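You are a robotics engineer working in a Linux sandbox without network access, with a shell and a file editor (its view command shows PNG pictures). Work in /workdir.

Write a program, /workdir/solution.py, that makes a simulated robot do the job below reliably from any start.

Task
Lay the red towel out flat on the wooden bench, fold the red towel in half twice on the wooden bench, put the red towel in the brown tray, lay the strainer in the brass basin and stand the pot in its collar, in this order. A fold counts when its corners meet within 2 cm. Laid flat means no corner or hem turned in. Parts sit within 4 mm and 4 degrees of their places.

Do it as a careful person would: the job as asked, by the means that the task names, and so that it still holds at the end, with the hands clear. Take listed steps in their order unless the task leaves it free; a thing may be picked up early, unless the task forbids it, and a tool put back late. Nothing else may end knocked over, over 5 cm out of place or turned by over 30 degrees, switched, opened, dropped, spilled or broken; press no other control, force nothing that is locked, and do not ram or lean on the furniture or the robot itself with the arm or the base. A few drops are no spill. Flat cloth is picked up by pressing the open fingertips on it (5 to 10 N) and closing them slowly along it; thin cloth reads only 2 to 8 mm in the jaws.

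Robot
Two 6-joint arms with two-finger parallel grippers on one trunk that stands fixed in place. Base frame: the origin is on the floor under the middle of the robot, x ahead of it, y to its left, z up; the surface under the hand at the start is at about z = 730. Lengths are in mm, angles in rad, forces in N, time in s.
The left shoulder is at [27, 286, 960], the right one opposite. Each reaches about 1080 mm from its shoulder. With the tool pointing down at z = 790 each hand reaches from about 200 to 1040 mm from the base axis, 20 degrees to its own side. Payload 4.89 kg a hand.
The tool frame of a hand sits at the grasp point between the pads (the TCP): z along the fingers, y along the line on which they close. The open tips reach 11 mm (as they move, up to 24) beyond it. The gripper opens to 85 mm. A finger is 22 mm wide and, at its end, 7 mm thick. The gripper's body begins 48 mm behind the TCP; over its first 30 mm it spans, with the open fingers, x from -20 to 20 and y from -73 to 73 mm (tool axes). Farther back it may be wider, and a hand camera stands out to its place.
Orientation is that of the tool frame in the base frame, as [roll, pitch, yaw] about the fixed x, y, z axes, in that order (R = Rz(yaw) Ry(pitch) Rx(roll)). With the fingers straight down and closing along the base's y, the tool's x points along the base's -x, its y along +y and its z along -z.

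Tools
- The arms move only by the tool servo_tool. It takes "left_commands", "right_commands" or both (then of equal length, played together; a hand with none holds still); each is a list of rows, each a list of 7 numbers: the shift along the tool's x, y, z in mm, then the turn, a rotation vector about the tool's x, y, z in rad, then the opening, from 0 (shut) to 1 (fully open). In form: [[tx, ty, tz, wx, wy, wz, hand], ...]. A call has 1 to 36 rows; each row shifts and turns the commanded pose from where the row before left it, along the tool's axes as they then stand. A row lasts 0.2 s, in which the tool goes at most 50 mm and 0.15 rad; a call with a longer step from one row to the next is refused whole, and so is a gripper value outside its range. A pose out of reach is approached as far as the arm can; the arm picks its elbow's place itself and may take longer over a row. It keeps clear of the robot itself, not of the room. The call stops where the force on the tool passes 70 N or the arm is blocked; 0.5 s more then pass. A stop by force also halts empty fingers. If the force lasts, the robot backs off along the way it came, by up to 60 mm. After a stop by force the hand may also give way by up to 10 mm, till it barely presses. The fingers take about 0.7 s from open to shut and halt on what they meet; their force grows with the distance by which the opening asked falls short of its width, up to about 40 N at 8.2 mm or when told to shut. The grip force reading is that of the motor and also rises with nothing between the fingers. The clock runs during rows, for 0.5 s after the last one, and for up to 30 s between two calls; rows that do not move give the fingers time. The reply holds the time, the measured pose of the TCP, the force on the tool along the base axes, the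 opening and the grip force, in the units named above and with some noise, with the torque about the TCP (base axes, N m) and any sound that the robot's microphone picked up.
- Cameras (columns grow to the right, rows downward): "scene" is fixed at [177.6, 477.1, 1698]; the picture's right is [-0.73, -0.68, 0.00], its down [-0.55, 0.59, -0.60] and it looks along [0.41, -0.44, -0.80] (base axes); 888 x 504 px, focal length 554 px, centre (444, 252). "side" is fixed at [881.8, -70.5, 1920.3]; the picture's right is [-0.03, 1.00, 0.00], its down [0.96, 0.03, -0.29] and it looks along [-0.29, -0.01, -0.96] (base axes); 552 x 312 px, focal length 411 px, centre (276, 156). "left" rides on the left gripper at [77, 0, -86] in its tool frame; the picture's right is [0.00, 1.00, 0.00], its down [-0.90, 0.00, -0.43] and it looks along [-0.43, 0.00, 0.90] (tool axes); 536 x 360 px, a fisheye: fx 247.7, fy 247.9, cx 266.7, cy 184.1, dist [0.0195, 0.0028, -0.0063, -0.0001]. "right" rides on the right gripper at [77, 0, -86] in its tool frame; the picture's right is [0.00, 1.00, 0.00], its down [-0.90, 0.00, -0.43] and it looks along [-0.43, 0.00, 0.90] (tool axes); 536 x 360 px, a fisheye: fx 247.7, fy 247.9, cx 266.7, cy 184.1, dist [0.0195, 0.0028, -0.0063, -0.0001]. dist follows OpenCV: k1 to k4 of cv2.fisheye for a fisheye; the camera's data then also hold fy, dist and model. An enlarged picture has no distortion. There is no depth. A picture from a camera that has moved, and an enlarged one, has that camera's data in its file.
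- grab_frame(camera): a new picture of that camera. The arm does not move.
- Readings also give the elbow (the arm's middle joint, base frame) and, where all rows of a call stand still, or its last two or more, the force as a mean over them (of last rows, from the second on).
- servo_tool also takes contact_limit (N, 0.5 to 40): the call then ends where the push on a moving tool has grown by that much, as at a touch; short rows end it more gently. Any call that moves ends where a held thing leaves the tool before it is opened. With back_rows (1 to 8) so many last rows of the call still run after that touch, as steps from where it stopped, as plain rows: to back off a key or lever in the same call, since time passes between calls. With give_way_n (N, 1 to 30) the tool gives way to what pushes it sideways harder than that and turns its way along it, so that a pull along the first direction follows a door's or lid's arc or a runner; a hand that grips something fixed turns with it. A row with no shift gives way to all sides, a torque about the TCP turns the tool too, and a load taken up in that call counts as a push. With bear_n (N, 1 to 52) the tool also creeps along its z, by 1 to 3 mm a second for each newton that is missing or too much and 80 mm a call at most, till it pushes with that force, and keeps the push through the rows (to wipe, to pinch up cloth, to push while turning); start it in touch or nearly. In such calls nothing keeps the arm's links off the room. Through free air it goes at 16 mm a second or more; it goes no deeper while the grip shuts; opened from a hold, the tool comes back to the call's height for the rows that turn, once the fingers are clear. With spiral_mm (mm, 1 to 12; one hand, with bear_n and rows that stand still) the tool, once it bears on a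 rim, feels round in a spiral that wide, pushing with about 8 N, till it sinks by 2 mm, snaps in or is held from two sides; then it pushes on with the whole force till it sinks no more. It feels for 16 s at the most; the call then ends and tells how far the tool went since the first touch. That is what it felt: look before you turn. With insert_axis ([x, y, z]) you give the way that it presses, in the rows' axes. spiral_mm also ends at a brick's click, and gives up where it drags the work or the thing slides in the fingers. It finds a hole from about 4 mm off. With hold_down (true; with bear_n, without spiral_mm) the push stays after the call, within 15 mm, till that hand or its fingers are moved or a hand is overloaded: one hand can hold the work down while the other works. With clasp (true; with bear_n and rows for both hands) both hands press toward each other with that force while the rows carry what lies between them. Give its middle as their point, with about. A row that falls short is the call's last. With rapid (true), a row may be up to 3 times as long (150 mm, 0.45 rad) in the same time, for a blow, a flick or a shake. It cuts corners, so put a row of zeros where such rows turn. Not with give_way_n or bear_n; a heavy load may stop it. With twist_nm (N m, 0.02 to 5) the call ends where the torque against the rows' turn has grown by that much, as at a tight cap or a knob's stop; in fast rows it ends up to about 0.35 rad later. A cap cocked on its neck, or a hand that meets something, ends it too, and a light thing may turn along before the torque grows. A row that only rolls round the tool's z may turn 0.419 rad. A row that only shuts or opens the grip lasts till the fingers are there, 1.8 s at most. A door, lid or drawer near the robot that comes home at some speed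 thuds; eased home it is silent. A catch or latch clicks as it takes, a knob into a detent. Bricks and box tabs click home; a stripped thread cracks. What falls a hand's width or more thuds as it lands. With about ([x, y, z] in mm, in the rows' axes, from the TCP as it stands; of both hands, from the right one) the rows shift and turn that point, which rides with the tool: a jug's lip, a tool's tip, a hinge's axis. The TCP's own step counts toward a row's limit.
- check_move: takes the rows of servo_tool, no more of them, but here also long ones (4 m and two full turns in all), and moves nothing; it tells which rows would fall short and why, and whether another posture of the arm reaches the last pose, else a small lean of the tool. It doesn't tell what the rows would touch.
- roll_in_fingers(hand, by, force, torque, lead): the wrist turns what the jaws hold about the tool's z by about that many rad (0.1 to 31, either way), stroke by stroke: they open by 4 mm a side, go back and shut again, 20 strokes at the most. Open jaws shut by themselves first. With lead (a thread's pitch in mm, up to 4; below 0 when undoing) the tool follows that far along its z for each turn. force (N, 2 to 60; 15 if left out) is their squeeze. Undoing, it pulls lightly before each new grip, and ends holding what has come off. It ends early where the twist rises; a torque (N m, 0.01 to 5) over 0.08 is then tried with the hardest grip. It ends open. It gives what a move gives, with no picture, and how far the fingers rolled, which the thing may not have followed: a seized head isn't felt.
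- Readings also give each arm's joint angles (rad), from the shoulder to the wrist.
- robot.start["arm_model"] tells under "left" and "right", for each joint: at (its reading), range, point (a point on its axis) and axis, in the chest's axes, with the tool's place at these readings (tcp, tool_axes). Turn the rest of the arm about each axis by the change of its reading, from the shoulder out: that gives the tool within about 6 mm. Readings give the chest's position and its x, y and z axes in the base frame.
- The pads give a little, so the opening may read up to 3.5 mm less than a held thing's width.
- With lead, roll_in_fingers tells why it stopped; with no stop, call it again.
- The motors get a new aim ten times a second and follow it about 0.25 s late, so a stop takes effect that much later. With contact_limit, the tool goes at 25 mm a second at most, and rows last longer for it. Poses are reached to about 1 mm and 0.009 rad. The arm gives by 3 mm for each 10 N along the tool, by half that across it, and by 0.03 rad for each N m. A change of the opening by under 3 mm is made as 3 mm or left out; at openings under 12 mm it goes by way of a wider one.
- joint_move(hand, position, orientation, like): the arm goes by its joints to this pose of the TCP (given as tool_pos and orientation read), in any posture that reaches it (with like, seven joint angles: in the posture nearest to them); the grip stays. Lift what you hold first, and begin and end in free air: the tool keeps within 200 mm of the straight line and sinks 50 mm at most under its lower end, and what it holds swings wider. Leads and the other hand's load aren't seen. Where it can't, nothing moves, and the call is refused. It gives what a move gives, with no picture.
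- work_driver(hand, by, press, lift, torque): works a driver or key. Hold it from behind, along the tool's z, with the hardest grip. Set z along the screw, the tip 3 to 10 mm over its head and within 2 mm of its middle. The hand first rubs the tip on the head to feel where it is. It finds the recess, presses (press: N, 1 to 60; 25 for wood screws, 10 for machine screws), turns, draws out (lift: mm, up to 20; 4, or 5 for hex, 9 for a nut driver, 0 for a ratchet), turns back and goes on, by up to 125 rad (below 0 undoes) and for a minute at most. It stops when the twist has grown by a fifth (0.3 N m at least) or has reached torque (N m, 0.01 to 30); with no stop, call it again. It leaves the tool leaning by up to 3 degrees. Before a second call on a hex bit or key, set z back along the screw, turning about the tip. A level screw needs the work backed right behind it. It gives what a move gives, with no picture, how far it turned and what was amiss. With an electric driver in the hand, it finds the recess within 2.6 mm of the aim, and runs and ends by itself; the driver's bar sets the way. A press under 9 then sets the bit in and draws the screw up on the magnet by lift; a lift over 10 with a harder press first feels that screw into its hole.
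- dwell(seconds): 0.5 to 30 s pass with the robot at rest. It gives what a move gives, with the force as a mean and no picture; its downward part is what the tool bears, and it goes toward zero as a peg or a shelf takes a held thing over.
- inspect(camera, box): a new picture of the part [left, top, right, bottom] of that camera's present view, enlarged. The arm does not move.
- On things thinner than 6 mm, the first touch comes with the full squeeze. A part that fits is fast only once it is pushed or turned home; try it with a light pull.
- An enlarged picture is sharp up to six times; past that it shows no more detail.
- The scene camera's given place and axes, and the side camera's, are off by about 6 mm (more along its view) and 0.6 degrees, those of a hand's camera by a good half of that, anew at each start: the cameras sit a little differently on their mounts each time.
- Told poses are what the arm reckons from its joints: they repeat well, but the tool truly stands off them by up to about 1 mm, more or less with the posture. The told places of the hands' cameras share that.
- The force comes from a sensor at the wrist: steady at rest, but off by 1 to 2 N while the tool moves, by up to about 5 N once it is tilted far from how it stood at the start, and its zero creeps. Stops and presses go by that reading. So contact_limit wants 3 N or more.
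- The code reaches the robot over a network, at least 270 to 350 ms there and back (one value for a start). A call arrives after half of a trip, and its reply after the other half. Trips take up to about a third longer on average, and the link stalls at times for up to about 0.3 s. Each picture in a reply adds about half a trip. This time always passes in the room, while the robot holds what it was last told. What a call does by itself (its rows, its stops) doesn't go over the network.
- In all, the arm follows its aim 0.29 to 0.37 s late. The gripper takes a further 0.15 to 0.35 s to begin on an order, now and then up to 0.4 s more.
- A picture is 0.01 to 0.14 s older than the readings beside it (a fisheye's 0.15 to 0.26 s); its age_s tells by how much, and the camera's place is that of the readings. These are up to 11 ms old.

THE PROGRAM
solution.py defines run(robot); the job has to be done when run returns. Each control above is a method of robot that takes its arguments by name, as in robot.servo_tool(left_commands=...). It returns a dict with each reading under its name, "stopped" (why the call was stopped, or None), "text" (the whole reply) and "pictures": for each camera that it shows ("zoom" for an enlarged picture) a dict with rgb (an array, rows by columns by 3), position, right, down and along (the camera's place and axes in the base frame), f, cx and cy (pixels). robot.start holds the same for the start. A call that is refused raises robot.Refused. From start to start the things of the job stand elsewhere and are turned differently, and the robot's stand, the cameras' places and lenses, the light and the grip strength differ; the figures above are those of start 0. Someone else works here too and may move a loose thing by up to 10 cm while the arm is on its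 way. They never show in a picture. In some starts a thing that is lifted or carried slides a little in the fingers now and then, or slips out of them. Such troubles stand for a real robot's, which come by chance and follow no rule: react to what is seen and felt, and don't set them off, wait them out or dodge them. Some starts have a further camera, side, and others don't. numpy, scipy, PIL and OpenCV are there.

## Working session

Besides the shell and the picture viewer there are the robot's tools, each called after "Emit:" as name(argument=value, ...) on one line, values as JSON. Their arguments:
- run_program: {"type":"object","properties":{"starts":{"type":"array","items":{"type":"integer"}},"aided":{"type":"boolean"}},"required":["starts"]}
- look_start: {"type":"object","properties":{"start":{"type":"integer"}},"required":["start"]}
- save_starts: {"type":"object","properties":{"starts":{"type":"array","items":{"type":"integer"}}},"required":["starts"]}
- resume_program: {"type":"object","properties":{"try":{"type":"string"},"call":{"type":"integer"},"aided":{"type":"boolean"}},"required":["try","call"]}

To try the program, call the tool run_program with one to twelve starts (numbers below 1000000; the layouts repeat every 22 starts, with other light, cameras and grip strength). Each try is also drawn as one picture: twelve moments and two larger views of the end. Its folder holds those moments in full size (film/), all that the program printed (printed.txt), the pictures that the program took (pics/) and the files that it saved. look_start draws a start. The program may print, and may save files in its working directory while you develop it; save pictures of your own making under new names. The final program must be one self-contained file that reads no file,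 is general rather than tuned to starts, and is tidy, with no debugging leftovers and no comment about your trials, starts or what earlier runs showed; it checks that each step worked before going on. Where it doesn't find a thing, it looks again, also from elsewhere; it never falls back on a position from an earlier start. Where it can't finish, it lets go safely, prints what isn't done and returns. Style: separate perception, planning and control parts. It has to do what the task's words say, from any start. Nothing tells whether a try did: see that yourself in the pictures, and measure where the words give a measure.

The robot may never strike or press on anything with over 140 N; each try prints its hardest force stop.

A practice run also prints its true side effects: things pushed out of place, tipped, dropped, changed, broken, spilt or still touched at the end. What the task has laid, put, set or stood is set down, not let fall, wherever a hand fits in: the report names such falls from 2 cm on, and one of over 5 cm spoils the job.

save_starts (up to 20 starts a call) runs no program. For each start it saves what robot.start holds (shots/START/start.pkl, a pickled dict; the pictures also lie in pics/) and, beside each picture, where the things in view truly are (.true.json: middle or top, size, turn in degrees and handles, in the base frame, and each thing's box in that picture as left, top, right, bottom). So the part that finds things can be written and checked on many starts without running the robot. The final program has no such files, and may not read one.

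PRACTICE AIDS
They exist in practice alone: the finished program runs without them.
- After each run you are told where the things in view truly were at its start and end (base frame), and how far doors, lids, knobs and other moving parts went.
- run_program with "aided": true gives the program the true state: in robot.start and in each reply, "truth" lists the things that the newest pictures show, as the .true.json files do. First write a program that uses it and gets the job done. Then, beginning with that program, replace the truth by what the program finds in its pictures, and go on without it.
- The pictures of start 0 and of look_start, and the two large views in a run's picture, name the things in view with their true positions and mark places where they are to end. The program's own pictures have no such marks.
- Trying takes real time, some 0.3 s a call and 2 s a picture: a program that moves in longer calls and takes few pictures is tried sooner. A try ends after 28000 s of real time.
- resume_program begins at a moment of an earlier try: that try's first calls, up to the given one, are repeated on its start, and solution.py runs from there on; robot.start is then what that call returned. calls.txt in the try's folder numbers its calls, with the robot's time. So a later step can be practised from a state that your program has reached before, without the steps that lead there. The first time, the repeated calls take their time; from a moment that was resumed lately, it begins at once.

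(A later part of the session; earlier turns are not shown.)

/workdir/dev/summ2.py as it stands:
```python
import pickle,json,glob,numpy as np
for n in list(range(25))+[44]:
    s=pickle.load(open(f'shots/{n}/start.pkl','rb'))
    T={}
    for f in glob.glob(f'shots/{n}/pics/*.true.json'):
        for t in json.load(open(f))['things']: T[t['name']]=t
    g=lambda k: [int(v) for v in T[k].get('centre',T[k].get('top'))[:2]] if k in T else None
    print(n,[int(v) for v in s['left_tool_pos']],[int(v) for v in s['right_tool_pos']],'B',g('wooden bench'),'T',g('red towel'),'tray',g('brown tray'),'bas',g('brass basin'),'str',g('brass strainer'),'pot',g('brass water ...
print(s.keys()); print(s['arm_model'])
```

```bash
cd /workdir && cat src/22_towel* src/30_reach*
```

```text
# ---------------------------------------------------------------------------
# Perception: the towel
# ---------------------------------------------------------------------------

def towel_mask(view):
    """The red checks and the pale stripes round them, or None where there are none."""
    light, red, yellow = view.wood()
    checks = view.morph(view.seen & (view.red > red + 0.42) & (view.yellow < yellow - 0.17), cv2.MORPH_OPEN, 2)
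    stripes = view.morph(checks, cv2.MORPH_CLOSE, 12) & ~checks
    if checks.sum() * view.res ** 2 < 1000 or not stripes.any():
        return None
    pale = view.yellow < yellow + 0.6 * (np.median(view.yellow[stripes]) - yellow)
    lit = view.light + view.red > light + red - 1.2
    mask = checks | (pale & lit & view.seen & view.morph(checks, cv2.MORPH_DILATE, 24))
    mask = view.morph(view.morph(mask, cv2.MORPH_OPEN, 1), cv2.MORPH_CLOSE, 2)
    labels, count = ndimage.label(view.morph(ndimage.binary_fill_holes(mask), cv2.MORPH_OPEN, 2))
    return labels == 1 + np.argmax(ndimage.sum(checks, labels, range(1, count + 1)))


@dataclass(eq=False)
class Tip:
    """A point of the outline that juts out. hems: how well each of its sides follows the weave."""
    index: int
    xy: np.ndarray
    sides: np.ndarray
    hems: np.ndarray

    @property
    def inward(self):
        return unit(self.sides.sum(0))

    @property
    def angle(self):
        return float(np.arccos(np.clip(self.sides[0] @ self.sides[1], -1, 1)))

    @property
    def cornerness(self):
        return float(self.hems.mean() * np.exp(-((self.angle - np.pi / 2) / 0.45) ** 2))


class Towel:
    """The towel as seen from above. The outline has a point for each mm."""

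    def __init__(self, view, mask):
        self.view, self.mask = view, mask
        self.share = mask.sum() * view.res ** 2 / (LONG * SHORT)
        self.middle = view.xy[mask].mean(0)
        self.whole = not (mask & ~ndimage.binary_erosion(view.seen, iterations=3, border_value=1)).any()
        rings = cv2.findContours(mask.astype(np.uint8), cv2.RETR_EXTERNAL, cv2.CHAIN_APPROX_NONE)[0]
        ring = ndimage.gaussian_filter1d(view.place(max(rings, key=len)[:, 0, ::-1]), 1.5, axis=0, mode='wrap')
        ring = np.vstack([ring, ring[:1]])
        run = np.r_[0, np.cumsum(np.linalg.norm(np.diff(ring, axis=0), axis=1))]
        self.outline = np.stack([np.interp(np.arange(0, run[-1]), run, axis) for axis in ring.T], 1)
        along_x, along_y = np.gradient(view.red)
        slope = (along_x + 1j * along_y) * view.morph(mask, cv2.MORPH_ERODE, 3)
        self.contrast = np.abs(slope) ** 2
        self.weave = self.contrast * np.exp(4j * np.angle(slope))
        self.tips = self.find_tips()

    def follows_weave(self, points, way):
        """1 where the checks at these points run along way or across it, -1 where on the bias."""
        weave = self.view.sample(self.weave, points).sum() / (self.view.sample(self.contrast, points).sum() + 1e-9)
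        return float((weave * np.exp(-4j * heading(way))).real)

    def axes(self):
        """The two ways in which the checks run, the one nearer to x first."""
        return direction(np.angle(self.weave.sum()) / 4 + np.array([0, np.pi / 2]))

    def corners(self):
        """Where the sides of an oblong outline meet, by [low or high end] of each of the axes."""
        axes, corners = self.axes(), np.zeros((2, 2, 2))
        for ends in np.ndindex(2, 2):
            outward = axes * (2 * np.array(ends)[:, None] - 1)
            points = self.outline @ outward.T
            inside = points[np.argmax(points.sum(1))] - points
            sides = [(inside[:, 1 - k] >= inside[:, k]) & (inside[:, 1 - k] < 50) for k in (0, 1)]
            corners[ends] = [np.median(points[side, k]) for k, side in enumerate(sides)] @ outward
        return corners

    def find_tips(self):
        ring = self.outline @ [1, 1j]
        bend = np.mean([np.angle((np.roll(ring, -k) - ring) * np.conj(ring - np.roll(ring, k))) for k in (12, 28)], 0)
        tips = []
        for index in np.flatnonzero((bend == ndimage.maximum_filter1d(bend, 41, mode='wrap')) & (bend > 0.5)):
            sides, hems = [], []
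            for sign in (-1, 1):
                points = self.outline[(index + sign * np.arange(5, 40)) % len(ring)]
                way = unit(points[-8:].mean(0) - points[:8].mean(0))
                sides.append(way)
                hems.append(self.follows_weave(points[:, None] + np.outer(np.arange(4, 18), sign * perp(way)), way))
            tips.append(Tip(index, self.outline[index], np.array(sides), np.array(hems)))
        return tips


@dataclass
class Flap:
    """A place of the outline beyond which depth mm of cloth are missing: turned in, over or under."""
    xy: np.ndarray
    outward: np.ndarray
    depth: float


class Sheet:
    """A towel that lies mostly open. Counting its checks tells which part of the cloth each outline point is."""
    CHECK = 33.5
    CHECKS = np.array([8.82, 12.32])
    HEM_PHASE = np.array([0.28, 0.19])

    def __init__(self, towel):
        self.towel = towel
        counted = sorted(((*self.count_checks(way), way) for way in towel.axes()), key=lambda item: np.ptp(item[0]))
        counts, regular, self.axes = map(np.array, zip(*counted))
        self.size = self.CHECKS * self.CHECK
        self.cloth = self.CHECK * np.stack(list(map(self.from_hem, counts, self.CHECKS, self.HEM_PHASE)), 1)
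        self.regular = regular.min() > 0.33 and all(np.ptp(self.cloth, axis=0) < self.size + 35)
        self.flaps = self.find_flaps()
        self.missing = sum(flap.depth for flap in self.flaps)
        self.worst = max((flap.depth for flap in self.flaps), default=0.0)

    def count_checks(self, way):
        """The running number of checks along way at each outline point, and how regular they are."""
        towel, view, turn = self.towel, self.towel.view, 2j * np.pi
        xy, red, inner = (layer[::3, ::3] for layer in (view.xy, view.red, view.morph(towel.mask, cv2.MORPH_ERODE, 22)))
        red = (red - red[inner].mean()) * inner
        x, y = np.moveaxis((xy - towel.middle) / 200, -1, 0)
        warps = np.stack([x ** i * y ** j for i in range(4) for j in range(4 - i)][1:], -1)
        count = xy @ way / self.CHECK
        wave = ndimage.gaussian_filter(red * np.exp(-turn * count), 5) * inner
        steps = np.concatenate([(np.roll(wave, 1, axis) * wave.conj())[inner] for axis in (0, 1)])
        terms = np.concatenate([(np.roll(warps, 1, axis) - warps)[inner] for axis in (0, 1)])
        fit = np.linalg.lstsq(terms * abs(steps)[:, None], np.angle(steps) * abs(steps), rcond=None)[0]
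        count += warps @ fit / (2 * np.pi)
        wave = red * np.exp(-turn * count)
        count += (np.angle(wave.sum()) + np.angle(ndimage.gaussian_filter(wave, 7) / wave.sum())) / (2 * np.pi)
        cells = (towel.outline - view.low).T / (3 * view.res)
        return ndimage.map_coordinates(count, cells, order=1, mode='nearest'), abs(wave.sum()) / abs(red).sum()

    @staticmethod
    def from_hem(counts, total, phase):
        """The counts from the place where the first hem must be, whichever way round the pattern lies."""
        hems = (np.floor(counts.min()) + np.arange(-5, 4)[:, None] + [phase, -(phase + total) % 1]).reshape(-1, 1)
        beyond = np.maximum(hems - counts, counts - hems - total)
        on_hem = np.maximum((abs(beyond) < 0.07).sum(1) - 60, 0)
        off_centre = abs(hems[:, 0] + total / 2 - counts.mean())
        return counts - hems[np.argmax(on_hem - (beyond > 0.12).sum(1) - off_centre)]

    def flap_at(self, place):
        """The cloth that is missing between the outline and this place on the towel's rim."""
        nearest = np.argmin(np.linalg.norm(self.cloth - place, axis=1))
        depth = -cv2.pointPolygonTest(self.cloth.astype(np.float32), tuple(map(float, place)), True)
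        normal = np.trunc(2.001 * (place / self.size - 0.5))
        outward = unit(max(depth, 0) * unit(place - self.cloth[nearest]) + 6 * normal)
        rounding = 2.0 if normal.all() else 0.0
        return Flap(self.towel.outline[nearest], outward @ self.axes, depth - rounding)

    def find_flaps(self):
        corners = self.size * [[0, 0], [0, 1], [1, 1], [1, 0], [0, 0]]
        rim = np.vstack([np.linspace(a, b, 30, endpoint=False) for a, b in zip(corners, corners[1:])])
        flaps = []
        for flap in sorted(map(self.flap_at, rim), key=lambda flap: -flap.depth):
            if flap.depth > 6 and all(dist(flap.xy, other.xy) > max(45, other.depth) for other in flaps):
                flaps.append(flap)
        return flaps


def read_sheet(towel):
    sheet = Sheet(towel) if towel.share > 0.72 else None
    return sheet if sheet and sheet.regular else None


def find_towel(picture, bench, res=1.0):
    view = Map(picture, bench.low + 3, bench.high - 3, res)
    mask = towel_mask(view) if view.seen.any() else None
    return None if mask is None else Towel(view, mask)


# ---------------------------------------------------------------------------
# Planning: reach
# ---------------------------------------------------------------------------

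def arm_base(hand):
    return np.array([60.0, 420.0 * SIDE[hand], 960.0])


def wrist_frame(hand, pose):
    """The wrist as seen from the arm's base, the way the arm points, and the wrist's middle axis."""
    along = pose.axes()[:, 2]
    wrist = pose.tcp() - 242 * along - arm_base(hand)
    out = direction(heading(wrist) + SIDE[hand] * np.arcsin(min(1.0, 134 / np.hypot(*wrist[:2]))))
    return wrist, out, unit(np.cross(along, [*perp(out), 0]))


def wrist_place(hand, pose):
    """How far out and how far up from the shoulder the forearm must end for this pose."""
    wrist, out, middle_axis = wrist_frame(hand, pose)
    end = wrist - 100 * middle_axis
    return end[:2] @ out, end[2]


def wrist_roll(hand, pose):
    """The angle of the arm's last joint."""
    _, out, middle_axis = wrist_frame(hand, pose)
    x, y, _ = middle_axis @ pose.axes()
    rough = pose.yaw - heading(out)
    return rough + wrap(np.arctan2(-y, -x) - rough)


def stretch(hand, pose):
    return float(np.hypot(*wrist_place(hand, pose)))


def overreach(hand, pose):
    """1 where the pose is too far for the arm, -1 where it is too near, else 0."""
    return int(stretch(hand, pose) > 805) - int(wrist_place(hand, pose)[0] < 170)


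def meets_shelf(pose, bench):
    """Whether the wrist would be as high and as far back as the shelf over the bench."""
    wrist = pose.tcp() - 242 * pose.axes()[:, 2]
    return wrist[2] > BENCH_Z + 610 and wrist[0] > bench.low[0] + 485


def within_reach(hand, pose, bench):
    """The same fingertip place, with the hand leant as little as brings it into reach."""
    out = unit(pose.xy - arm_base(hand)[:2])
    for _ in range(25):
        excess = int(meets_shelf(pose, bench)) or overreach(hand, pose)
        if not excess:
            break
        pose = pose.tipped(0.05 * excess * out)
    roll = wrist_roll(hand, pose)
    return pose.but(yaw=pose.yaw + np.clip(roll, -2.9, 2.9) - roll)


def easy_yaw(hand, xy):
    """The yaw at which the wrist's last joint is in the middle of its range."""
    out = xy - arm_base(hand)[:2]
    return heading(out) + SIDE[hand] * 134 / np.linalg.norm(out)


def yaw_for(closing, near=0.0):
    """The yaw nearest to near at which the fingers close along this line."""
    return near + wrap(heading(closing) - np.pi / 2 - near, np.pi)


def untwisted(hand, poses):
    """The poses of one grip, all turned by the same half turns, so that the last joint has most room."""
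    choices = [[pose.but(yaw=pose.yaw + turns * np.pi) for pose in poses] for turns in range(-2, 3)]
    return min(choices, key=lambda choice: max(abs(wrist_roll(hand, pose)) for pose in choice))


def eye_pose(xy, height, yaw=0.0):
    """A pose whose camera is right above xy, with the fingers out of the way."""
    pose = Pose(np.zeros(2), 0.0, yaw, -0.12 * direction(yaw))
    return pose.shifted(np.array([*xy, BENCH_Z + height]) - pose.camera())
```

```bash
cd /workdir && cat src/32_cloth* src/40_control* src/42_eyes*
```

```text
# ---------------------------------------------------------------------------
# Planning: the towel
# ---------------------------------------------------------------------------

TRAIL = 0.6
DIAGONAL = 425.0


@dataclass
class Leg:
    """A straight move of one or both hands, in rows of at most step mm, and no fewer than rows."""
    goals: dict
    step: float = 44.0
    rows: int = 1


def alter(poses, **changes):
    return {hand: pose.but(**changes) for hand, pose in poses.items()}


@dataclass(frozen=True)
class Pinch:
    """One finger stands on the cloth, bite mm inward of xy; the other sweeps the edge up to it."""
    xy: np.ndarray
    inward: np.ndarray
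    bite: float = 32.0
    yaw: float = 0.0

    def turned(self, near):
        return replace(self, yaw=yaw_for(self.inward, near))

    def open(self, h):
        gap = self.bite + 18
        return Pose(self.xy + self.inward * (self.bite - gap / 2), h, self.yaw, gap=gap)

    def shut(self, h):
        return Pose(self.xy + self.inward * self.bite, h, self.yaw, gap=0.0)


def best_hem(towel):
    """The two tips most likely to be the ends of one hem, a long one if possible, or None."""
    ends = far_ends(towel)
    axis = ends[1].xy - ends[0].xy
    scores = {}
    for tip, other in permutations(towel.tips, 2):
        a, b = tip.xy, other.xy
        if not 250 < dist(a, b) < 435:
            continue
        band = np.linspace(a, b, 100)[:, None] + np.outer(np.arange(-25, 26, 2), perp(unit(b - a)))
        weave = towel.follows_weave(band, b - a)
        aside = abs((a - b) @ perp(unit(axis)))
        beside_diagonal = (np.linalg.norm(axis) > DIAGONAL and other in ends and aside > 125
                           and min(dist(a, end.xy) for end in ends) > 200)
        if beside_diagonal or (tip.cornerness > 0.35 and weave > 0.3):
            scores[tip, other] = (tip.cornerness + 0.7 * other.cornerness + 0.5 * weave + 0.5 * beside_diagonal
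                                  - abs(dist(a, b) - LONG) / 300)
    return max(scores, key=scores.get, default=None)


def far_ends(towel):
    return max(combinations(towel.tips, 2), key=lambda pair: dist(pair[0].xy, pair[1].xy))


def trail_path(hand, spot):
    """Hang the towel from one hand and draw it out along the bench; its tail is then a corner."""
    way = np.array([0.0, SIDE[hand]])
    top = Pose(spot - 300 * way, 520, 0.0, -way, 0.0)
    return [Leg({hand: top}), Leg({hand: top}, rows=2),
            Leg({hand: top.but(xy=spot - 200 * way, h=440)}, step=30),
            Leg({hand: top.but(xy=spot + 245 * way, h=12, lean=-TRAIL * way)}, step=35)]


class Spread:
    """Hang the towel between both hands and lay it down toward the robot."""

    def __init__(self, pinches, spot, middle):
        self.spot = spot
        turned_over = perp(unit(pinches[0].xy + pinches[1].xy - 2 * middle))
        given = dict(zip(HANDS, sorted(pinches, key=lambda pinch: -pinch.xy @ (0.2 * turned_over + [0, 1]))))
        turn = wrap(np.pi / 2 - heading(given['left'].xy - given['right'].xy))
        self.pinches, self.hanging, self.landing = {}, {}, {}
        for hand, pinch in given.items():
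            link = unit(given[OTHER[hand]].xy - pinch.xy)
            twist = turn + wrap(heading(facing(perp(link), pinch.inward)) - heading(pinch.inward))
            slant = -SIDE[hand] * np.clip(np.arcsin(pinch.inward @ link), 0, 1.0)
            yaw, xy = yaw_for(pinch.inward), spot + [-120, 170 * SIDE[hand]]
            taking, self.hanging[hand], self.landing[hand] = untwisted(hand, [
                Pose(pinch.xy, 0.0, yaw), Pose(xy + [350, 0], 330, yaw + twist, (0.0, 0.8 * slant), 0.0),
                Pose(xy, 0.0, yaw + twist + slant, TRAIL * direction(slant), 0.0)])
            self.pinches[hand] = replace(pinch, yaw=taking.yaw)

    def both(self, poses, x, h, span):
        return {hand: pose.but(xy=self.spot + [x, SIDE[hand] * span / 2], h=h) for hand, pose in poses.items()}

    def raised(self):
        span = dist(*(pinch.shut(0).xy for pinch in self.pinches.values()))
        return Leg(self.both(self.hanging, 60, 340, max(span - 30, 200)))

    def stretched(self):
        return Leg(self.both(self.hanging, 60, 340, 525), step=4)

    def laid(self, span):
        drop = np.clip(LONG * SHORT / (span + 25), 240, LONG)
        x, span = 20 - drop / 2, span - 12
        return [Leg(self.both(self.hanging, x + drop + 90, drop + 35, span)),
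                Leg(self.both(self.hanging, x + drop + 10, drop - 15, span), step=25),
                Leg(self.both(self.landing, x + 25, 22, span), step=30),
                Leg(self.both(self.landing, x, 10, span), step=20)]


def stroke_path(hand, flap, margin):
    """One finger stands on the cloth inside the flap; opening, the other one sweeps the flap out."""
    stand = flap.xy - flap.outward * (max(flap.depth, 24) + margin)
    yaw = yaw_for(flap.outward, easy_yaw(hand, stand))

    def at(gap, h):
        half = gap / 2 + 7
        lean = 0.35 / half + half / 4000
        return {hand: Pose(stand + flap.outward * gap / 2, h + half * lean, yaw, flap.outward * lean, gap)}

    return [Leg(at(0, 45), rows=4), Leg(at(0, 12)), Leg(at(0, -1), step=6),
            *(Leg(at(gap, -1)) for gap in np.linspace(14, 76, 10)), Leg(at(76, -1)), Leg(at(76, 45))]


def hem_to_turn(sheet):
    """Pinches at the ends of the hem by which an open towel is best laid down anew."""
    corners = [sheet.flap_at(sheet.size * ends) for ends in ((0, 0), (0, 1), (1, 1), (1, 0))]

    def cost(k):
        ends = corners[k - 1], corners[k]
        return sum(max(end.depth, 30) - end.xy[0] / 25 for end in ends) + 45 * (k % 2 == 0)

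    best = min(range(4), key=cost)
    return [Pinch(end.xy, unit(unit(np.sign(sheet.axes @ (sheet.towel.middle - end.xy)) @ sheet.axes) - 0.3 * end.outward))
            for end in (corners[best - 1], corners[best])]


class Fold:
    """Carry two corners over in an arc and lay them on the two that face them."""

    def __init__(self, corners, goals, layers):
        self.pinches, self.ends, self.curls = {}, {}, []
        for k, hand in enumerate(HANDS):
            way, hem = unit(goals[k] - corners[k]), unit(corners[1 - k] - corners[k])
            if layers == 1:
                pinch, back = Pinch(corners[k], unit(hem + way), 29).turned(0.0), unit(hem - way)
                twist = wrap(heading(-back) - heading(pinch.inward))
                start, end = untwisted(hand, [pinch.shut(0), Pose(goals[k] + 27 * back, 10, pinch.yaw + twist, TRAIL * back, 0.0)])
                self.curls.append(Flap(goals[k], -back, 45))
            else:
                pinch = Pinch(corners[k] + 4 * hem, way, 32).turned(heading(hem))
                start, end = pinch.shut(0), Pose(goals[k] + 4 * hem - 28 * way, 15, pinch.yaw, -TRAIL * way, 0.0)
                self.curls.append(Flap(goals[k] + 14 * hem, way, 45))
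            self.pinches[hand], self.ends[hand] = replace(pinch, yaw=start.yaw), end

    def poses(self, share):
        poses = {}
        for hand, pinch in self.pinches.items():
            start, end = pinch.shut(0), self.ends[hand]
            pose = start.toward(end, 0.3 - 0.3 * np.cos(np.pi * share) + 0.4 * share)
            poses[hand] = pose.but(h=pose.h + 0.42 * dist(start.xy, end.xy) * np.sin(np.pi * share),
                                   lean=end.lean * max(0, 2 * share - 1))
        return poses

    def legs(self, count=12):
        return [Leg(self.poses((k + 1) / count)) for k in range(count)]

    def strain(self):
        """How far an arm must stretch; the pinch, which has to be upright, counts for more."""
        return max(stretch(hand, pose.but(lean=(0, 0))) + extra
                   for share, extra in ((0, 40), (1, 0)) for hand, pose in self.poses(share).items())


def ways_to_fold(corners, axis, layers):
    """The four ways of halving an oblong along this axis, the easiest first."""
    ends = np.moveaxis(corners, axis, 0)
    return sorted((Fold(*ends[::first, ::left], layers) for first in (1, -1) for left in (1, -1)), key=Fold.strain)


# ---------------------------------------------------------------------------
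# Control
# ---------------------------------------------------------------------------

class Trouble(Exception):
    """A step did not go as planned."""


class Arms:
    def __init__(self, robot, bench):
        self.robot, self.bench = robot, bench
        self.reading = robot.start
        self.aim = {}
        for hand in HANDS:
            xy = np.array(self.reading[hand + '_tool_pos'][:2])
            self.aim[hand] = Pose(xy, 0.0, easy_yaw(hand, xy), gap=min(self.opening(hand), FULL_GAP))

    def opening(self, hand):
        return self.reading[hand + '_finger_gap']

    def force(self, hand):
        return np.array(self.reading[hand + '_wrist_force'])

    def pose(self, hand):
        axes = Rotation.from_euler('xyz', self.reading[hand + '_orientation']).as_matrix()
        tcp = np.array(self.reading[hand + '_tool_pos'])
        pose = self.aim[hand].but(yaw=easy_yaw(hand, tcp[:2])).with_axes(axes)
        return pose.shifted(tcp - pose.tcp())

    def poses(self, hands=HANDS):
        return {hand: self.pose(hand) for hand in hands}

    def waypoints(self, legs):
        way = {hand: [self.pose(hand)] for hand in HANDS if any(hand in leg.goals for leg in legs)}
        for leg in legs:
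            goals = {hand: within_reach(hand, goal, self.bench) for hand, goal in leg.goals.items()}
            ends = {hand: (poses[-1], goals.get(hand, poses[-1])) for hand, poses in way.items()}
            count = leg.rows
            for start, goal in ends.values():
                change = goal.vector() - start.vector()
                count = max(count, np.linalg.norm(change[:3]) / leg.step, dist(start.tcp(), goal.tcp()) / 45,
                            (abs(change[3]) + np.hypot(*change[4:6])) / 0.14)
            count = int(np.ceil(count))
            for hand, (start, goal) in ends.items():
                way[hand] += [start.toward(goal, (k + 1) / count) for k in range(count)]
        return way

    @staticmethod
    def row(start, goal):
        back = start.axes().T
        turn = Rotation.from_matrix(back @ goal.axes()).as_rotvec()
        opening = 0.0 if goal.squeeze else np.clip(goal.gap / FULL_GAP, 0, 1)
        return [float(v) for v in (*back @ (goal.tcp() - start.tcp()), *turn, opening)]

    def can_go(self, legs):
        rows = {}
        for hand, poses in self.waypoints(legs).items():
            poses = [poses[int(k)] for k in np.linspace(0, len(poses) - 1, 25)]
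            rows[hand + '_commands'] = list(map(self.row, poses, poses[1:]))
        return 'every row is in reach' in self.robot.check_move(**rows)['text']

    def go(self, *legs, **options):
        """Play the legs. Returns whether a touch that was asked for ended them."""
        way = self.waypoints([leg if isinstance(leg, Leg) else Leg(leg) for leg in legs])
        for first in range(0, max(map(len, way.values())) - 1, 36):
            part = {hand: poses[first:first + 37] for hand, poses in way.items()}
            rows = {hand + '_commands': list(map(self.row, poses, poses[1:])) for hand, poses in part.items()}
            try:
                self.reading = self.robot.servo_tool(**rows, **options)
            except self.robot.Refused as refusal:
                raise Trouble(f'a move was refused: {refusal}') from refusal
            stopped = self.reading['stopped']
            short = 'out of reach' in self.reading['text']
            self.aim.update({hand: poses[0 if stopped or short else -1] for hand, poses in part.items()})
            if stopped and 'as much as was asked' in stopped:
                return True
            if short or (stopped and 'spiral_mm' not in options):
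                raise Trouble(stopped or 'a pose was out of reach')
        return False

    def press(self, poses, newtons):
        """Set the fingertips down on the bench; returns the poses that push with that force."""
        free = {hand: self.force(hand)[2] for hand in poses}
        self.go(Leg(alter(poses, h=12), step=30), Leg(alter(poses, h=0.5), step=6))
        return {hand: pose.but(h=self.pose(hand).h + 0.3 * (self.force(hand)[2] - free[hand] - newtons))
                for hand, pose in poses.items()}


class Eyes:
    """The hand cameras. mount holds how far each sits off its told place: a shift, then a turn."""

    def __init__(self, robot, arms):
        self.robot, self.arms = robot, arms
        self.mount = {hand: np.zeros(6) for hand in HANDS}

    def finished(self, hand, picture):
        pose = self.arms.pose(hand)
        return dict(remounted(picture, self.mount[hand]), clear=clear_of_fingers(picture, pose))

    def frame(self, hand):
        return self.finished(hand, self.robot.grab_frame(camera=hand)['pictures'][hand])

    def close_up(self, hand, points):
        """An enlarged picture that takes in these points."""
        pose, lens = self.arms.pose(hand), self.robot.start['pictures'][hand]
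        right, down, along = np.array([[0, 1, 0], [-0.9, 0, -0.43], [-0.43, 0, 0.9]]) @ pose.axes().T
        pixels = project(dict(lens, position=pose.camera(), right=right, down=down, along=along), points)
        size = np.array(lens['rgb'].shape[1::-1])
        low = np.clip(pixels.min(0), [60, 0], size - [120, 60])
        high = np.clip(pixels.max(0), low + 60, size - [60, 0])
        reply = self.robot.inspect(camera=hand, box=[int(v) for v in (*low, *high)])
        return self.finished(hand, reply['pictures']['zoom'])
```

```bash
cd /workdir && cat src/50_towel* ; cat dev/mk.sh dev/setup.py dev/debug.py dev/e19.py
```

```text
# ---------------------------------------------------------------------------
# The job: the towel
# ---------------------------------------------------------------------------

class TowelWork:
    def __init__(self, arms, eyes, bench, spot):
        self.arms, self.eyes, self.bench, self.spot = arms, eyes, bench, spot
        self.parked = {hand: Pose(spot + [-60, SIDE[hand] * 470], 250) for hand in HANDS}

    def look_from(self, xy, yaw=0.0):
        self.arms.go({'left': eye_pose(xy, 500, yaw), 'right': self.parked['right']})
        return find_towel(self.eyes.close_up('left', circle(xy, 330)), self.bench)

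    def look(self, xy=None):
        towel = self.look_from(self.spot if xy is None else xy)
        for yaw in (0.0, np.pi / 2, -np.pi / 2):
            if towel and not towel.whole:
                towel = self.look_from((towel.outline.min(0) + towel.outline.max(0)) / 2, yaw)
        if not towel:
            raise Trouble('the towel is not in sight')
        return towel

    def holding(self, hands):
        return all(self.arms.opening(hand) > 1.0 for hand in hands)

    def let_go(self, hands):
        poses = alter(self.arms.poses(hands), gap=24.0)
        self.arms.go(Leg(poses, rows=3), {hand: pose.shifted(-70 * pose.axes()[:, 2]) for hand, pose in poses.items()})

    def recover(self):
        """Set down whatever is still held, and get the hands off the cloth."""
        arms = self.arms
        poses = {hand: pose for hand, pose in arms.poses().items() if arms.opening(hand) < 15 or pose.h < 40}
        if poses:
            shift = self.spot - np.mean([pose.xy for pose in poses.values()], 0)
            if any(pose.h > 40 for pose in poses.values()):
                arms.go({hand: pose.but(xy=pose.xy + shift, h=35, lean=(0, 0), gap=0.0) for hand, pose in poses.items()})
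            self.let_go(poses)

    def hand_for(self, xy):
        return 'right' if stretch('left', Pose(xy, 0.0)) > 770 else 'left'

    def take(self, pinches):
        arms = self.arms
        above = {hand: pinch.open(110) for hand, pinch in pinches.items()}
        arms.go({**self.parked, **above})
        down = arms.press(above, 8)
        arms.go(down, Leg({hand: pinch.shut(down[hand].h) for hand, pinch in pinches.items()}, rows=8),
                {hand: pinch.shut(8) for hand, pinch in pinches.items()})
        if not self.holding(pinches):
            raise Trouble('the cloth was not caught')

    def trail(self, tip):
        pinch = Pinch(tip.xy, tip.inward).turned(0.0)
        hand = self.hand_for(tip.xy)
        self.take({hand: pinch})
        self.arms.go({hand: pinch.shut(120)}, *trail_path(hand, np.minimum(self.spot, self.bench.high - 310)))
        self.let_go([hand])

    def spread(self, towel, tips):
        arms, plan = self.arms, Spread([Pinch(tip.xy, tip.inward) for tip in tips], self.spot, towel.middle)
        self.take(plan.pinches)
        arms.go(alter(arms.poses(), h=90), plan.raised())
        arms.go(plan.stretched(), contact_limit=4)
        arms.go(*plan.laid(dist(arms.pose('left').xy, arms.pose('right').xy)))
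        self.let_go(HANDS)

    def turn_over(self, sheet):
        arms, plan = self.arms, Spread(hem_to_turn(sheet), self.spot, sheet.towel.middle)
        self.take(plan.pinches)
        arms.go(alter(arms.poses(), h=90), *plan.laid(dist(arms.pose('left').xy, arms.pose('right').xy) + 12))
        self.let_go(HANDS)

    def unfold(self, towel):
        hem, ends = best_hem(towel), far_ends(towel)
        if hem or dist(ends[0].xy, ends[1].xy) > DIAGONAL:
            self.spread(towel, hem or ends)
        else:
            self.trail(max(towel.tips, key=lambda tip: dist(tip.xy, self.last_held) + 150 * max(0, tip.cornerness - 0.15)))
            self.last_held = min(self.arms.poses().values(), key=lambda pose: pose.h).xy

    def smooth(self, flaps, margin=18):
        for hand in HANDS:
            legs = [leg for flap in flaps if self.hand_for(flap.xy) == hand for leg in stroke_path(hand, flap, margin)]
            if legs:
                self.arms.go({**self.parked, **alter(legs[0].goals, h=100)}, *legs)

    def ready_to_fold(self, sheet):
        return sheet.worst < 10 and abs(sheet.axes[1][1]) > 0.95 and dist(sheet.towel.middle, self.spot) < 60

    def smooth_out(self, towel):
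        """Stroke out the flaps for as long as that helps: those that lie underneath stay."""
        sheet = read_sheet(towel)
        for margin in (16, 24, 16, 24):
            if not sheet or not sheet.flaps:
                break
            before, flaps = sheet, sheet.flaps[:4]
            self.smooth(flaps, margin)
            towel = self.look()
            sheet = read_sheet(towel)
            if sheet and (sheet.worst < 8 or before.missing - sheet.missing < 0.3 * sum(flap.depth for flap in flaps)):
                break
        return towel

    def lay_flat(self, towel):
        self.last_held, turned = towel.middle, False
        for _ in range(14):
            try:
                sheet = read_sheet(towel)
                if sheet and (turned or sheet.worst < 35):
                    towel = self.smooth_out(towel)
                    sheet = read_sheet(towel)
                if sheet and self.ready_to_fold(sheet):
                    return towel
                turned = sheet is not None
                self.turn_over(sheet) if sheet else self.unfold(towel)
            except Trouble:
                self.recover()
            towel = self.look()
        raise Trouble('the towel would not lie flat')

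    def fold(self, corners, axis, layers):
        arms = self.arms
        for plan in ways_to_fold(corners, axis, layers):
            if arms.can_go([Leg(alter(plan.poses(0), h=110)), Leg(plan.poses(0)), *plan.legs()]):
                self.take(plan.pinches)
                arms.go(*plan.legs())
                self.let_go(HANDS)
                return plan
        raise Trouble('the towel lies where it cannot be folded')


#!/bin/bash
cd /workdir; cat src/*.py "$@" dev/debug.py > solution.py; python3 -m py_compile solution.py
def setup(robot, cal=True):
    T = SPY.truth
    if 'wooden bench' not in T: pic('left', None, 'cal')
    bx, by, _ = T['wooden bench']['top']; bench = Bench([bx, by]-BENCH_SIZE/2, [bx, by]+BENCH_SIZE/2)
    W = np.array([max(bench.low[0]+230, 580), np.clip(50, by+200, by+360)])
    a = Arms(robot, bench); eyes = Eyes(robot, a)
    w = TowelWork(a, eyes, bench, W)
    c = np.array(T['red towel']['centre'][:2]) if 'red towel' in T else np.array([bx-100, by+430])
    if cal:
        SPY.tag = 'cal'
        t1, t2 = w.look_from(c, -np.pi/2), w.look_from(c, np.pi/2)
        off = (t2.middle-t1.middle)/2; R = a.pose('left').axes() @ np.array([[0, 1, 0], [-0.9, 0, -0.43], [-0.43, 0, 0.9]]).T
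        eyes.mount['left'][:3] = R.T @ [*-off, 0]; SPY.truth['mount'] = eyes.mount
    SPY.tag = 'look'
    return w, c
def near(w, xy, yaw, hand='left', d=130, lean=.55):
    a = w.arms; P = Pose(np.zeros(2), 0, yaw, lean*direction(yaw))
    ray = P.axes() @ unit([-.12, 0, 1]); P = P.shifted(np.array([*xy, 735]) - (d+75)*ray - P.camera())
    a.go({hand: P.but(h=P.h+60)}, {hand: P}); SPY.tag = 'z'; return w.eyes.close_up(hand, circle(xy, 45, 5))

# ---- development hooks ----
import pickle, time
class Spy:
    def __init__(s, robot):
        s.r = robot; s.start = robot.start; s.Refused = robot.Refused; s.n = 0; s.truth = {}; s.state = robot.start; s.tag = ''; s.log = open('log.txt', 'w'); s.t0 = time.time(); s.note(robot.start)
        for cam in ('left', 'right', 'scene'):
            if cam not in s.start.setdefault('pictures', {}):
                o = robot.grab_frame(camera=cam); s.start['pictures'].update(o['pictures'])
                for t in o.get('truth') or []: s.truth[t['name']] = t
        if 'left_tool_pos' not in s.start:
            o = robot.dwell(seconds=.5); s.start.update({k: v for k, v in o.items() if k != 'pictures'})
    def note(s, o):
        for t in o.get('truth') or []: s.truth[t['name']] = t
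        if 'left_tool_pos' in o: s.state = o
        for k, p in (o.get('pictures') or {}).items():
            if o is s.start: break
            s.n += 1
            pickle.dump(dict(p, truth=dict(s.truth), state={k: v for k, v in s.state.items() if k not in ('pictures', 'truth')}), open(f'p{s.n:03d}_{s.tag}.pkl', 'wb'))
            t = s.truth.get('red towel', {})
            s.say(f'pic {s.n} {s.tag}', np.array(t.get('own_corners', []), int).tolist(), t.get('lies_open'), t.get('top_z'))
        return o
    def say(s, *a): print(*a, file=s.log, flush=True)
    def __getattr__(s, name):
        def call(**k):
            o = s.note(getattr(s.r, name)(**k))
            if name == 'servo_tool':
                ex = ' | '.join(l[:260] for l in o['text'].split('\n') if not l.startswith(('left_', 'right_', 'time', 'chest', 'left joints', 'right joints', 'truth')))
                s.say(f"  [{time.time()-s.t0:.0f}] t={o['time']}", *[f"{h[0]} {np.round(np.array(o[h+'_tool_pos'])-[0,0,730],1).tolist()} F{o[h+'_wrist_force']} g{o[h+'_finger_gap']}" for h in HANDS if h+'_commands' in k], ex)
            if name == 'servo_tool' and 'reach' in o['text']: s.say('   joints', o['left_joint angles'], o['right_joint angles'])
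            if name == 'check_move': s.say('check', o['text'][:400].replace('\n', ' | '))
            return o
        return call
_run = run
def run(robot):
    global SPY
    SPY = Spy(robot)
    try: _run(SPY)
    except Exception as e:
        import traceback; SPY.say(traceback.format_exc()); print('EXC', repr(e)[:150])
def corners(): return np.array(SPY.truth['red towel']['own_corners'])
def pic(cam, box=None, tag=''):
    SPY.tag = tag
    o = SPY.grab_frame(camera=cam) if box is None else SPY.inspect(camera=cam, box=[int(v) for v in box])
    return next(iter(o['pictures'].values()))
def _tagged(cls, names):
    for n in names:
        def mk(f, n):
            def g(self, *a, **k):
                SPY.tag = n; SPY.say('==', n)
                try: return f(self, *a, **k)
                except Trouble as e: SPY.tag = n+'X'; SPY.say('!!', n, e); raise
            return g
        if hasattr(cls, n): setattr(cls, n, mk(getattr(cls, n), n))
_tagged(TowelWork, ['trail', 'spread', 'smooth', 'turn_over', 'fold', 'stow'])
def run(robot):
    w, c = setup(robot)
    t = w.lay_flat(w.look(c)); print('flat', SPY.n, SPY.state['time'], SPY.truth['red towel']['lies_open'])
    for axis, layers in ((1, 1), (0, 2)):
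        p = w.fold(t.corners(), axis, layers); t = w.look(); w.smooth(p.curls); t = w.look()
```

```bash
cd /workdir && python3 dev/summ2.py | head -24; cat dev/e11.py dev/lib2.py; ls runs shots shots/0 shots/0/pics; ls runs/012_start0 runs/013*; cat shots/0/pics/000_scene.true.json | head -150
```

```text
0 [581, 152, 1004] [378, -630, 1019] B [728, -120] T [654, 333] tray [451, -402] bas [680, -301] str [707, -528] pot [827, -356] [0, 0, 0]
1 [546, 123, 984] [517, -431, 1087] B [728, -270] T [614, 176] tray [455, -458] bas [698, -500] str [824, -709] pot [838, -556] [0, 0, 0]
2 [607, 106, 1036] [321, -707, 1010] B [678, -270] T [581, 140] tray [416, -580] bas [656, -464] str [655, -636] pot [812, -636] [0, 0, 0]
3 [555, 77, 1066] [341, -701, 1014] B [678, -270] T [548, 148] tray [410, -521] bas [643, -453] str [672, -623] pot [804, -517] [0, 0, 0]
4 [506, 313, 1089] [686, -211, 1012] B [828, -20] T [759, 406] tray [549, -268] bas [783, -236] str [791, -408] pot [932, -419] [0, 0, 0]
5 [585, 176, 1055] [649, -371, 1038] B [628, -170] T [515, 289] tray [355, -435] bas [586, -349] str [646, -577] pot [743, -405] [0, 0, 0]
6 [551, 100, 1006] [368, -703, 1028] B [678, -270] T [550, 152] tray [420, -506] bas [657, -364] str [648, -606] pot [810, -588] [0, 0, 0]
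7 [472, -35, 1002] [479, -543, 1020] B [628, -370] T [537, 93] tray [343, -623] bas [590, -547] str [601, -719] pot [723, -694] [0, 0, 0]
8 [589, 121, 1065] [570, -498, 1009] B [678, -270] T [627, 179] tray [401, -517] bas [622, -408] str [714, -660] pot [821, -514] [0, 0, 9]
9 [643, 70, 990] [339, -694, 1033] B [728, -270] T [589, 153] tray [451, -518] bas [705, -394] str [690, -613] pot [826, -633] [0, 0, 0]
10 [523, 199, 1073] [511, -353, 1072] B [678, -170] T [560, 224] tray [404, -455] bas [641, -263] str [698, -571] pot [798, -407] [5, 0, 0]
11 [557, 48, 1050] [340, -741, 1001] B [678, -320] T [530, 144] tray [418, -618] bas [637, -505] str [643, -744] pot [758, -595] [0, 0, 0]
12 [559, 36, 1020] [331, -728, 985] B [728, -320] T [595, 97] tray [456, -517] bas [679, -539] str [680, -711] pot [834, -720] [0, 0, 0]
13 [560, -18, 1005] [416, -858, 989] B [678, -320] T [591, 122] tray [399, -509] bas [655, -453] str [634, -756] pot [774, -618] [0, 4, 0]
14 [473, -39, 1008] [318, -734, 986] B [628, -320] T [494, 95] tray [362, -573] bas [592, -478] str [586, -686] pot [744, -608] [0, 0, 0]
15 [557, 55, 1023] [642, -479, 1052] B [678, -270] T [558, 185] tray [399, -504] bas [629, -437] str [658, -650] pot [813, -542] [0, 0, 13]
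16 [649, 132, 1001] [635, -390, 1091] B [678, -170] T [547, 225] tray [419, -445] bas [645, -373] str [640, -529] pot [827, -474] [0, 0, 13]
17 [557, 60, 1027] [555, -477, 1075] B [728, -270] T [575, 161] tray [453, -531] bas [701, -401] str [707, -705] pot [872, -617] [0, 4, 11]
18 [560, 0, 1078] [536, -592, 1004] B [628, -270] T [496, 198] tray [374, -524] bas [606, -479] str [604, -651] pot [742, -665] [0, 0, 0]
19 [560, 30, 1076] [162, -778, 1003] B [678, -370] T [622, 61] tray [391, -663] bas [657, -512] str [628, -723] pot [787, -681] [0, 0, 0]
20 [645, 37, 1013] [611, -520, 1066] B [628, -320] T [521, 123] tray [371, -543] bas [591, -486] str [617, -677] pot [779, -635] [0, 0, 13]
21 [550, 105, 1055] [351, -681, 984] B [728, -220] T [590, 205] tray [448, -450] bas [704, -419] str [717, -655] pot [860, -576] [0, 0, 0]
22 [559, 227, 1002] [661, -272, 1048] B [728, -120] T [654, 333] tray [451, -402] bas [680, -301] str [707, -528] pot [827, -356] [0, 0, 0]
23 [556, 64, 1079] [366, -709, 1047] B [728, -270] T [614, 176] tray [455, -458] bas [698, -500] str [824, -709] pot [838, -556] [0, 0, 0]
def run(robot):
    a = Arms(robot); T = a.truth
    names = ['brass basin', 'brass strainer', 'brass water pot']
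    C = lambda n: np.array(T[n]['centre'])
    def st(tag, box=None):
        a.pic('right', box, tag); print('   ', [(T[n]['centre'], T[n]['tilt']) for n in names])
    c = C(names[1]); P = Pose(c[:2], 130, 0, gap=78)
    a.go({'right': P}, {'right': P.but(h=30)}, {'right': P.but(h=12), 'step': 10}, {'right': P.but(h=10, gap=57), 'rows': 3})
    robot.servo_tool(right_commands=[[0]*7]*2); a.gap['right'] = 0; a.note(robot.dwell(seconds=.5))
    P = a.pose('right'); h0 = P.h
    a.go({'right': P.but(h=h0+48), 'step': 20}, {'right': P.but(h=h0+48), 'rows': 3}); st('sin')
    b = C(names[0])
    a.go({'right': P.but(h=h0+48, xy=b[:2])}); st('sover')
    a.go({'right': P.but(h=h0+24, xy=b[:2]), 'step': 3}, contact_limit=5); st('sdown')
    a.go({'right': a.pose('right').but(gap=75, h=a.pose('right').h+9), 'rows': 3}, {'right': eye_pose(b, 290)}); st('sdone', [187, 20, 347, 180])
    c = C(names[2]); P = Pose(c[:2], 150, 0, gap=85)
    a.go({'right': P}, {'right': P.but(h=92), 'step': 20}, {'right': P.but(h=84, gap=54), 'rows': 4})
    robot.servo_tool(right_commands=[[0]*7]*2); a.gap['right'] = 0; a.note(robot.dwell(seconds=.5))
    P = a.pose('right'); h0 = P.h; st('pgrip')
    a.go({'right': P.but(h=h0+56), 'step': 20}, {'right': P.but(h=h0+56), 'rows': 3}); st('pin')
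    b = C(names[1])
    a.go({'right': P.but(h=h0+56, xy=b[:2])}); st('pover')
    a.go({'right': P.but(h=h0+24, xy=b[:2]), 'step': 3}, contact_limit=5); st('pdown')
    a.go({'right': a.pose('right').but(gap=75, h=a.pose('right').h+9), 'rows': 3}, {'right': eye_pose(b, 330)}); st('pdone', [187, 20, 347, 180])
def aim(cam_at, target, yaw):
    """camera at cam_at, tool yaw, tool leaning so that target is seen about 25 deg above the axis."""
    d = np.asarray(target, float) - cam_at
    back = direction(yaw)
    down = np.arctan2(d[:2] @ back, -d[2])
    pose = Pose(np.zeros(2), 0, yaw, back*(down-0.2))
    cam = pose.tcp() + pose.axes() @ [77, 0, -86]
    return pose.but(xy=np.asarray(cam_at)[:2]-cam[:2], h=cam_at[2]-cam[2])
def zoom(a, hand, X, r, tag):
    p = dict(a.robot.start['pictures'][hand]); P = a.pose(hand); R = P.axes()
    p.update(position=P.tcp()+R@[77, 0, -86], right=R@[0, 1, 0], down=R@[-.9, 0, -.43], along=R@[-.43, 0, .9])
    u, v = project(p, X); k = max(30, 248*r/dist(X, p['position']))
    return a.pic(hand, [u-k, v-k, u+k, v+k], tag)
runs:
003_start0
004_start22
005_start1
005_start2
005_start3
006_start1
007_start1
008_start1
009_start1
010_start1
011_start1
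012_start0
012_start10
012_start17
013_start0
013_start10
013_start17
014_start1
015_start1
016_start1
017_start1
018_start0
018_start10
018_start17
018_start2
018_start3
018_start4
018_start5
018_start7
019_start0
019_start10
019_start17
019_start2
019_start3
019_start4
019_start5
019_start7
020_start0
021_start0
022_start0
023_start0
023_start10
023_start2
023_start4
023_start5
023_start7
024_start0
024_start10
024_start2
024_start4
024_start5
024_start7
025_start5
026_start5
027_start5
028_start5
029_start2

shots:
0
1
10
11
12
13
14
15
16
17
18
19
2
20
21
22
23
24
3
4
44
5
6
7
8
9

shots/0:
pics
start.pkl

shots/0/pics:
000_left.json
000_left.png
000_left.true.json
000_right.json
000_right.png
000_right.true.json
000_scene.json
000_scene.png
000_scene.true.json
000_side.json
000_side.png
000_side.true.json
runs/012_start0:
calls.txt
film
film.png
p001_right_all.pkl
p002_right_allz.pkl
p003_right_bastop.pkl
p004_right_strtop.pkl
p005_right_wattop.pkl
p006_right_basside.pkl
p007_right_strside.pkl
p008_right_watside.pkl
pics
printed.txt
solution.py

runs/013_start0:
calls.txt
film
film.png
p001_right_sin.pkl
p002_right_sover.pkl
p003_right_sdown.pkl
p004_right_sdone.pkl
p005_right_pgrip.pkl
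p006_right_pin.pkl
p007_right_pover.pkl
p008_right_pdown.pkl
p009_right_pdone.pkl
pics
printed.txt
solution.py

runs/013_start10:
calls.txt
film
film.png
p001_right_sin.pkl
p002_right_sover.pkl
p003_right_sdown.pkl
p004_right_sdone.pkl
p005_right_pgrip.pkl
p006_right_pin.pkl
p007_right_pover.pkl
p008_right_pdown.pkl
p009_right_pdone.pkl
pics
printed.txt
solution.py

runs/013_start17:
calls.txt
film
film.png
p001_right_sin.pkl
p002_right_sover.pkl
p003_right_sdown.pkl
p004_right_sdone.pkl
p005_right_pgrip.pkl
p006_right_pin.pkl
p007_right_pover.pkl
p008_right_pdown.pkl
p009_right_pdone.pkl
pics
printed.txt
solution.py
{"time_s": 0.0, "things": [{"name": "red towel", "centre": [654.0, 333.0, 752.0], "corners": [[553.0, 317.0, 754.0], [745.0, 241.0, 733.0], [745.0, 355.0, 737.0], [605.0, 432.0, 740.0]], "top_z": 793.0, "own_corners": [[706.0, 233.0, 731.0], [629.0, 354.0, 731.0], [566.0, 313.0, 731.0], [742.0, 354.0, 731.0]], "lies_open": 0.2, "box": [259, 322, 345, 440]}, {"name": "wooden bench", "top": [728.0, -120.0, 730.0], "size": [1220.0, 820.0], "yaw": 90.0}, {"name": "towel tray", "top": [451.0, -402.0, 735.0], "size": [280.0, 220.0], "yaw": -88.0}, {"name": "brass basin", "centre": [680.0, -301.0, 755.0], "size": [139.0, 139.0, 40.0], "yaw": -90.0, "tilt": 0, "foot_top_z": [735.0, 775.0], "box": [481, 162, 541, 212]}, {"name": "brass strainer", "centre": [707.0, -528.0, 744.0], "size": [130.0, 130.0, 18.0], "yaw": 36.0, "tilt": 0, "foot_top_z": [735.0, 753.0], "box": [532, 126, 583, 160]}, {"name": "brass water pot", "centre": [827.0, -356.0, 783.0], "size": [80.0, 80.0, 96.0], "yaw": 158.0, "tilt": 0, "foot_top_z": [735.0, 831.0], "box": [463, 117, 496, 160]}, {"name": "brown tray", "centre": [451.0, -402.0, 741.0], "size": [290.0, 230.0, 22.0], "yaw": -88.0, "tilt":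 0, "foot_top_z": [730.0, 752.0], "box": [540, 162, 691, 287]}, {"name": "camera rig leaflet", "centre": [467.0, -1044.0, 1213.0], "size": [420.0, 193.0, 265.0], "yaw": -90.0, "tilt": 0, "foot_top_z": [1080.0, 1345.0], "box": [749, 0, 764, 5]}]}
```

```bash
cd /workdir && cat dev/show.py dev/mont.py dev/calls.sh dev/e10.py dev/summ2.py; ls start0/pics
```

```text
import sys,glob,os,pickle
for f in sorted(glob.glob('/workdir/src/*.py')): exec(open(f).read())
sys.path.insert(0,'/workdir/dev')
from mont import mont
def load(f):
    p=pickle.load(open(f,'rb')); T=p['truth']; b=np.array(T['wooden bench']['top'][:2])
    if 'mount' in T: p=remounted(p,T['mount']['left'])
    return p,T,Bench(b-BENCH_SIZE/2,b+BENCH_SIZE/2)
def draw(f, half=int(os.environ.get("HALF",270)), extra=None):
    p,T,bench=load(f); t=find_towel(p,bench)
    im=t.view.rgb[...,::-1].copy(); px=lambda q: tuple(int(round(v)) for v in (np.array(q[:2])-t.view.low)[::-1])
    cv2.polylines(im,[np.round((t.outline-t.view.low)[:,::-1]).astype(np.int32)],True,(255,255,0),1)
    tw=T.get('red towel',{})
    for i,k in enumerate(tw.get('own_corners',[])): cv2.circle(im,px(k),7,(255,0,0) if i%2 else (255,0,255),2)
    for k in (t.tips if t.share<.72 else []):
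        cv2.circle(im,px(k.xy),3,(0,255,0),-1); cv2.putText(im,f'{k.hems[0]*10:.0f},{k.hems[1]*10:.0f}'.replace('-0','0'),px(k.xy-k.inward*22+[6,-16]),0,.6,(0,0,0),2)
    sh=read_sheet(t)
    if sh:
        for fl in sh.flaps: cv2.arrowedLine(im,px(fl.xy-fl.outward*(fl.depth+14)),px(fl.xy+fl.outward*fl.depth),(255,255,255),2); cv2.putText(im,f'{fl.depth:.0f}',px(fl.xy+fl.outward*(fl.depth+14)+[6,-10]),0,.7,(255,0,0),2)
    if extra: extra(im,px,t,bench)
    c=px((t.outline.min(0)+t.outline.max(0))/2)
    return cv2.getRectSubPix(im,(2*half,int(1.7*half)),c), f"{f.split('/')[-2][4:]} {os.path.basename(f)[1:-4]} a{t.share*100:.0f} o{tw.get('lies_open')} z{tw.get('top_z',730)-730:.0f}"
if __name__=='__main__':
    r=[draw(f) for f in sys.argv[3:]]
    cv2.imwrite('/workdir/dev/m.png',mont([x[0] for x in r],int(sys.argv[1]),int(sys.argv[2]),labels=[x[1] for x in r]))
import sys,cv2,numpy as np,pickle,os
def load(f):
    if f.endswith('.pkl'): return pickle.load(open(f,'rb'))['rgb'][...,::-1].copy()
    return cv2.imread(f)
def mont(ims,nc,w,h=None,labels=None):
    h=h or int(w*ims[0].shape[0]/ims[0].shape[1]); out=[]
    for k,i in enumerate(ims):
        if i.ndim==2: i=cv2.cvtColor(i,cv2.COLOR_GRAY2BGR)
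        s=min(w/i.shape[1],h/i.shape[0]); j=cv2.resize(i,(int(i.shape[1]*s),int(i.shape[0]*s)),interpolation=cv2.INTER_AREA if s<1 else cv2.INTER_CUBIC)
        c=np.zeros((h,w,3),np.uint8); c[:j.shape[0],:j.shape[1]]=j
        if labels: cv2.putText(c,labels[k],(3,14),0,.45,(0,0,0),3); cv2.putText(c,labels[k],(3,14),0,.45,(255,255,0),1)
        out.append(c)
    while len(out)%nc: out.append(out[0]*0)
    return np.vstack([np.hstack(out[i:i+nc]) for i in range(0,len(out),nc)])
if __name__=='__main__':
    nc=int(sys.argv[1]); wh=[int(v) for v in sys.argv[2].split('x')]; fs=sys.argv[3:]
    cv2.imwrite('/workdir/dev/m.png',mont([load(f) for f in fs],nc,*wh,**({'h':None} if len(wh)==1 else {}),labels=[os.path.basename(f)[:-4] for f in fs]))
#!/bin/bash
# picture number -> call number
for d in "$@"; do echo -n "$d: "; paste -d= <(ls /workdir/runs/$d/p*.pkl | xargs -n1 basename | sed 's/.pkl//;s/^p0*//') <(grep -E 'inspect|grab_frame' /workdir/runs/$d/calls.txt | awk '{print $1}') | tr '\n' ' '; echo; done
def aim(cam_at, target, yaw):
    """camera at cam_at, tool yaw, tool leaning so that target is seen about 25 deg above the axis."""
    d = np.asarray(target, float) - cam_at
    back = direction(yaw)
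    down = np.arctan2(d[:2] @ back, -d[2])
    pose = Pose(np.zeros(2), 0, yaw, back*(down-0.2))
    cam = pose.tcp() + pose.axes() @ [77, 0, -86]
    return pose.but(xy=np.asarray(cam_at)[:2]-cam[:2], h=cam_at[2]-cam[2])
def zoom(a, hand, X, r, tag):
    p = dict(a.robot.start['pictures'][hand]); P = a.pose(hand); R = P.axes()
    p.update(position=P.tcp()+R@[77, 0, -86], right=R@[0, 1, 0], down=R@[-.9, 0, -.43], along=R@[-.43, 0, .9])
    u, v = project(p, X); k = max(30, 248*r/dist(X, p['position']))
    return a.pic(hand, [u-k, v-k, u+k, v+k], tag)
def run(robot):
    a = Arms(robot); T = a.truth
    names = ['brass basin', 'brass strainer', 'brass water pot']
    C = {n: np.array(T[n]['centre']) for n in names}; M = np.mean(list(C.values()), 0)
    a.go({'right': eye_pose(M-[80, 0, 0], 480)})
    a.pic('right', None, 'all'); zoom(a, 'right', M, 230, 'allz')
    for n in names:
        a.go({'right': eye_pose(C[n], 280)})
        zoom(a, 'right', C[n], 85, n[6:9]+'top')
    for n in names:
        a.go({'right': aim(np.array([C[n][0]-300, C[n][1], 730+190]), C[n], 0)})
        zoom(a, 'right', C[n], 85, n[6:9]+'side')
import pickle,json,glob,numpy as np
for n in list(range(25))+[44]:
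    s=pickle.load(open(f'shots/{n}/start.pkl','rb'))
    T={}
    for f in glob.glob(f'shots/{n}/pics/*.true.json'):
        for t in json.load(open(f))['things']: T[t['name']]=t
    g=lambda k: [int(v) for v in T[k].get('centre',T[k].get('top'))[:2]] if k in T else None
    print(n,[int(v) for v in s['left_tool_pos']],[int(v) for v in s['right_tool_pos']],'B',g('wooden bench'),'T',g('red towel'),'tray',g('brown tray'),'bas',g('brass basin'),'str',g('brass strainer'),'pot',g('brass water pot'),[T[k].get('tilt') for k in ('brass basin','brass strainer','brass water pot') if k in T])
print(s.keys()); print(s['arm_model'])
000_left.json
000_left.png
000_right.json
000_right.png
000_scene.json
000_scene.png
000_side.json
000_side.png
```

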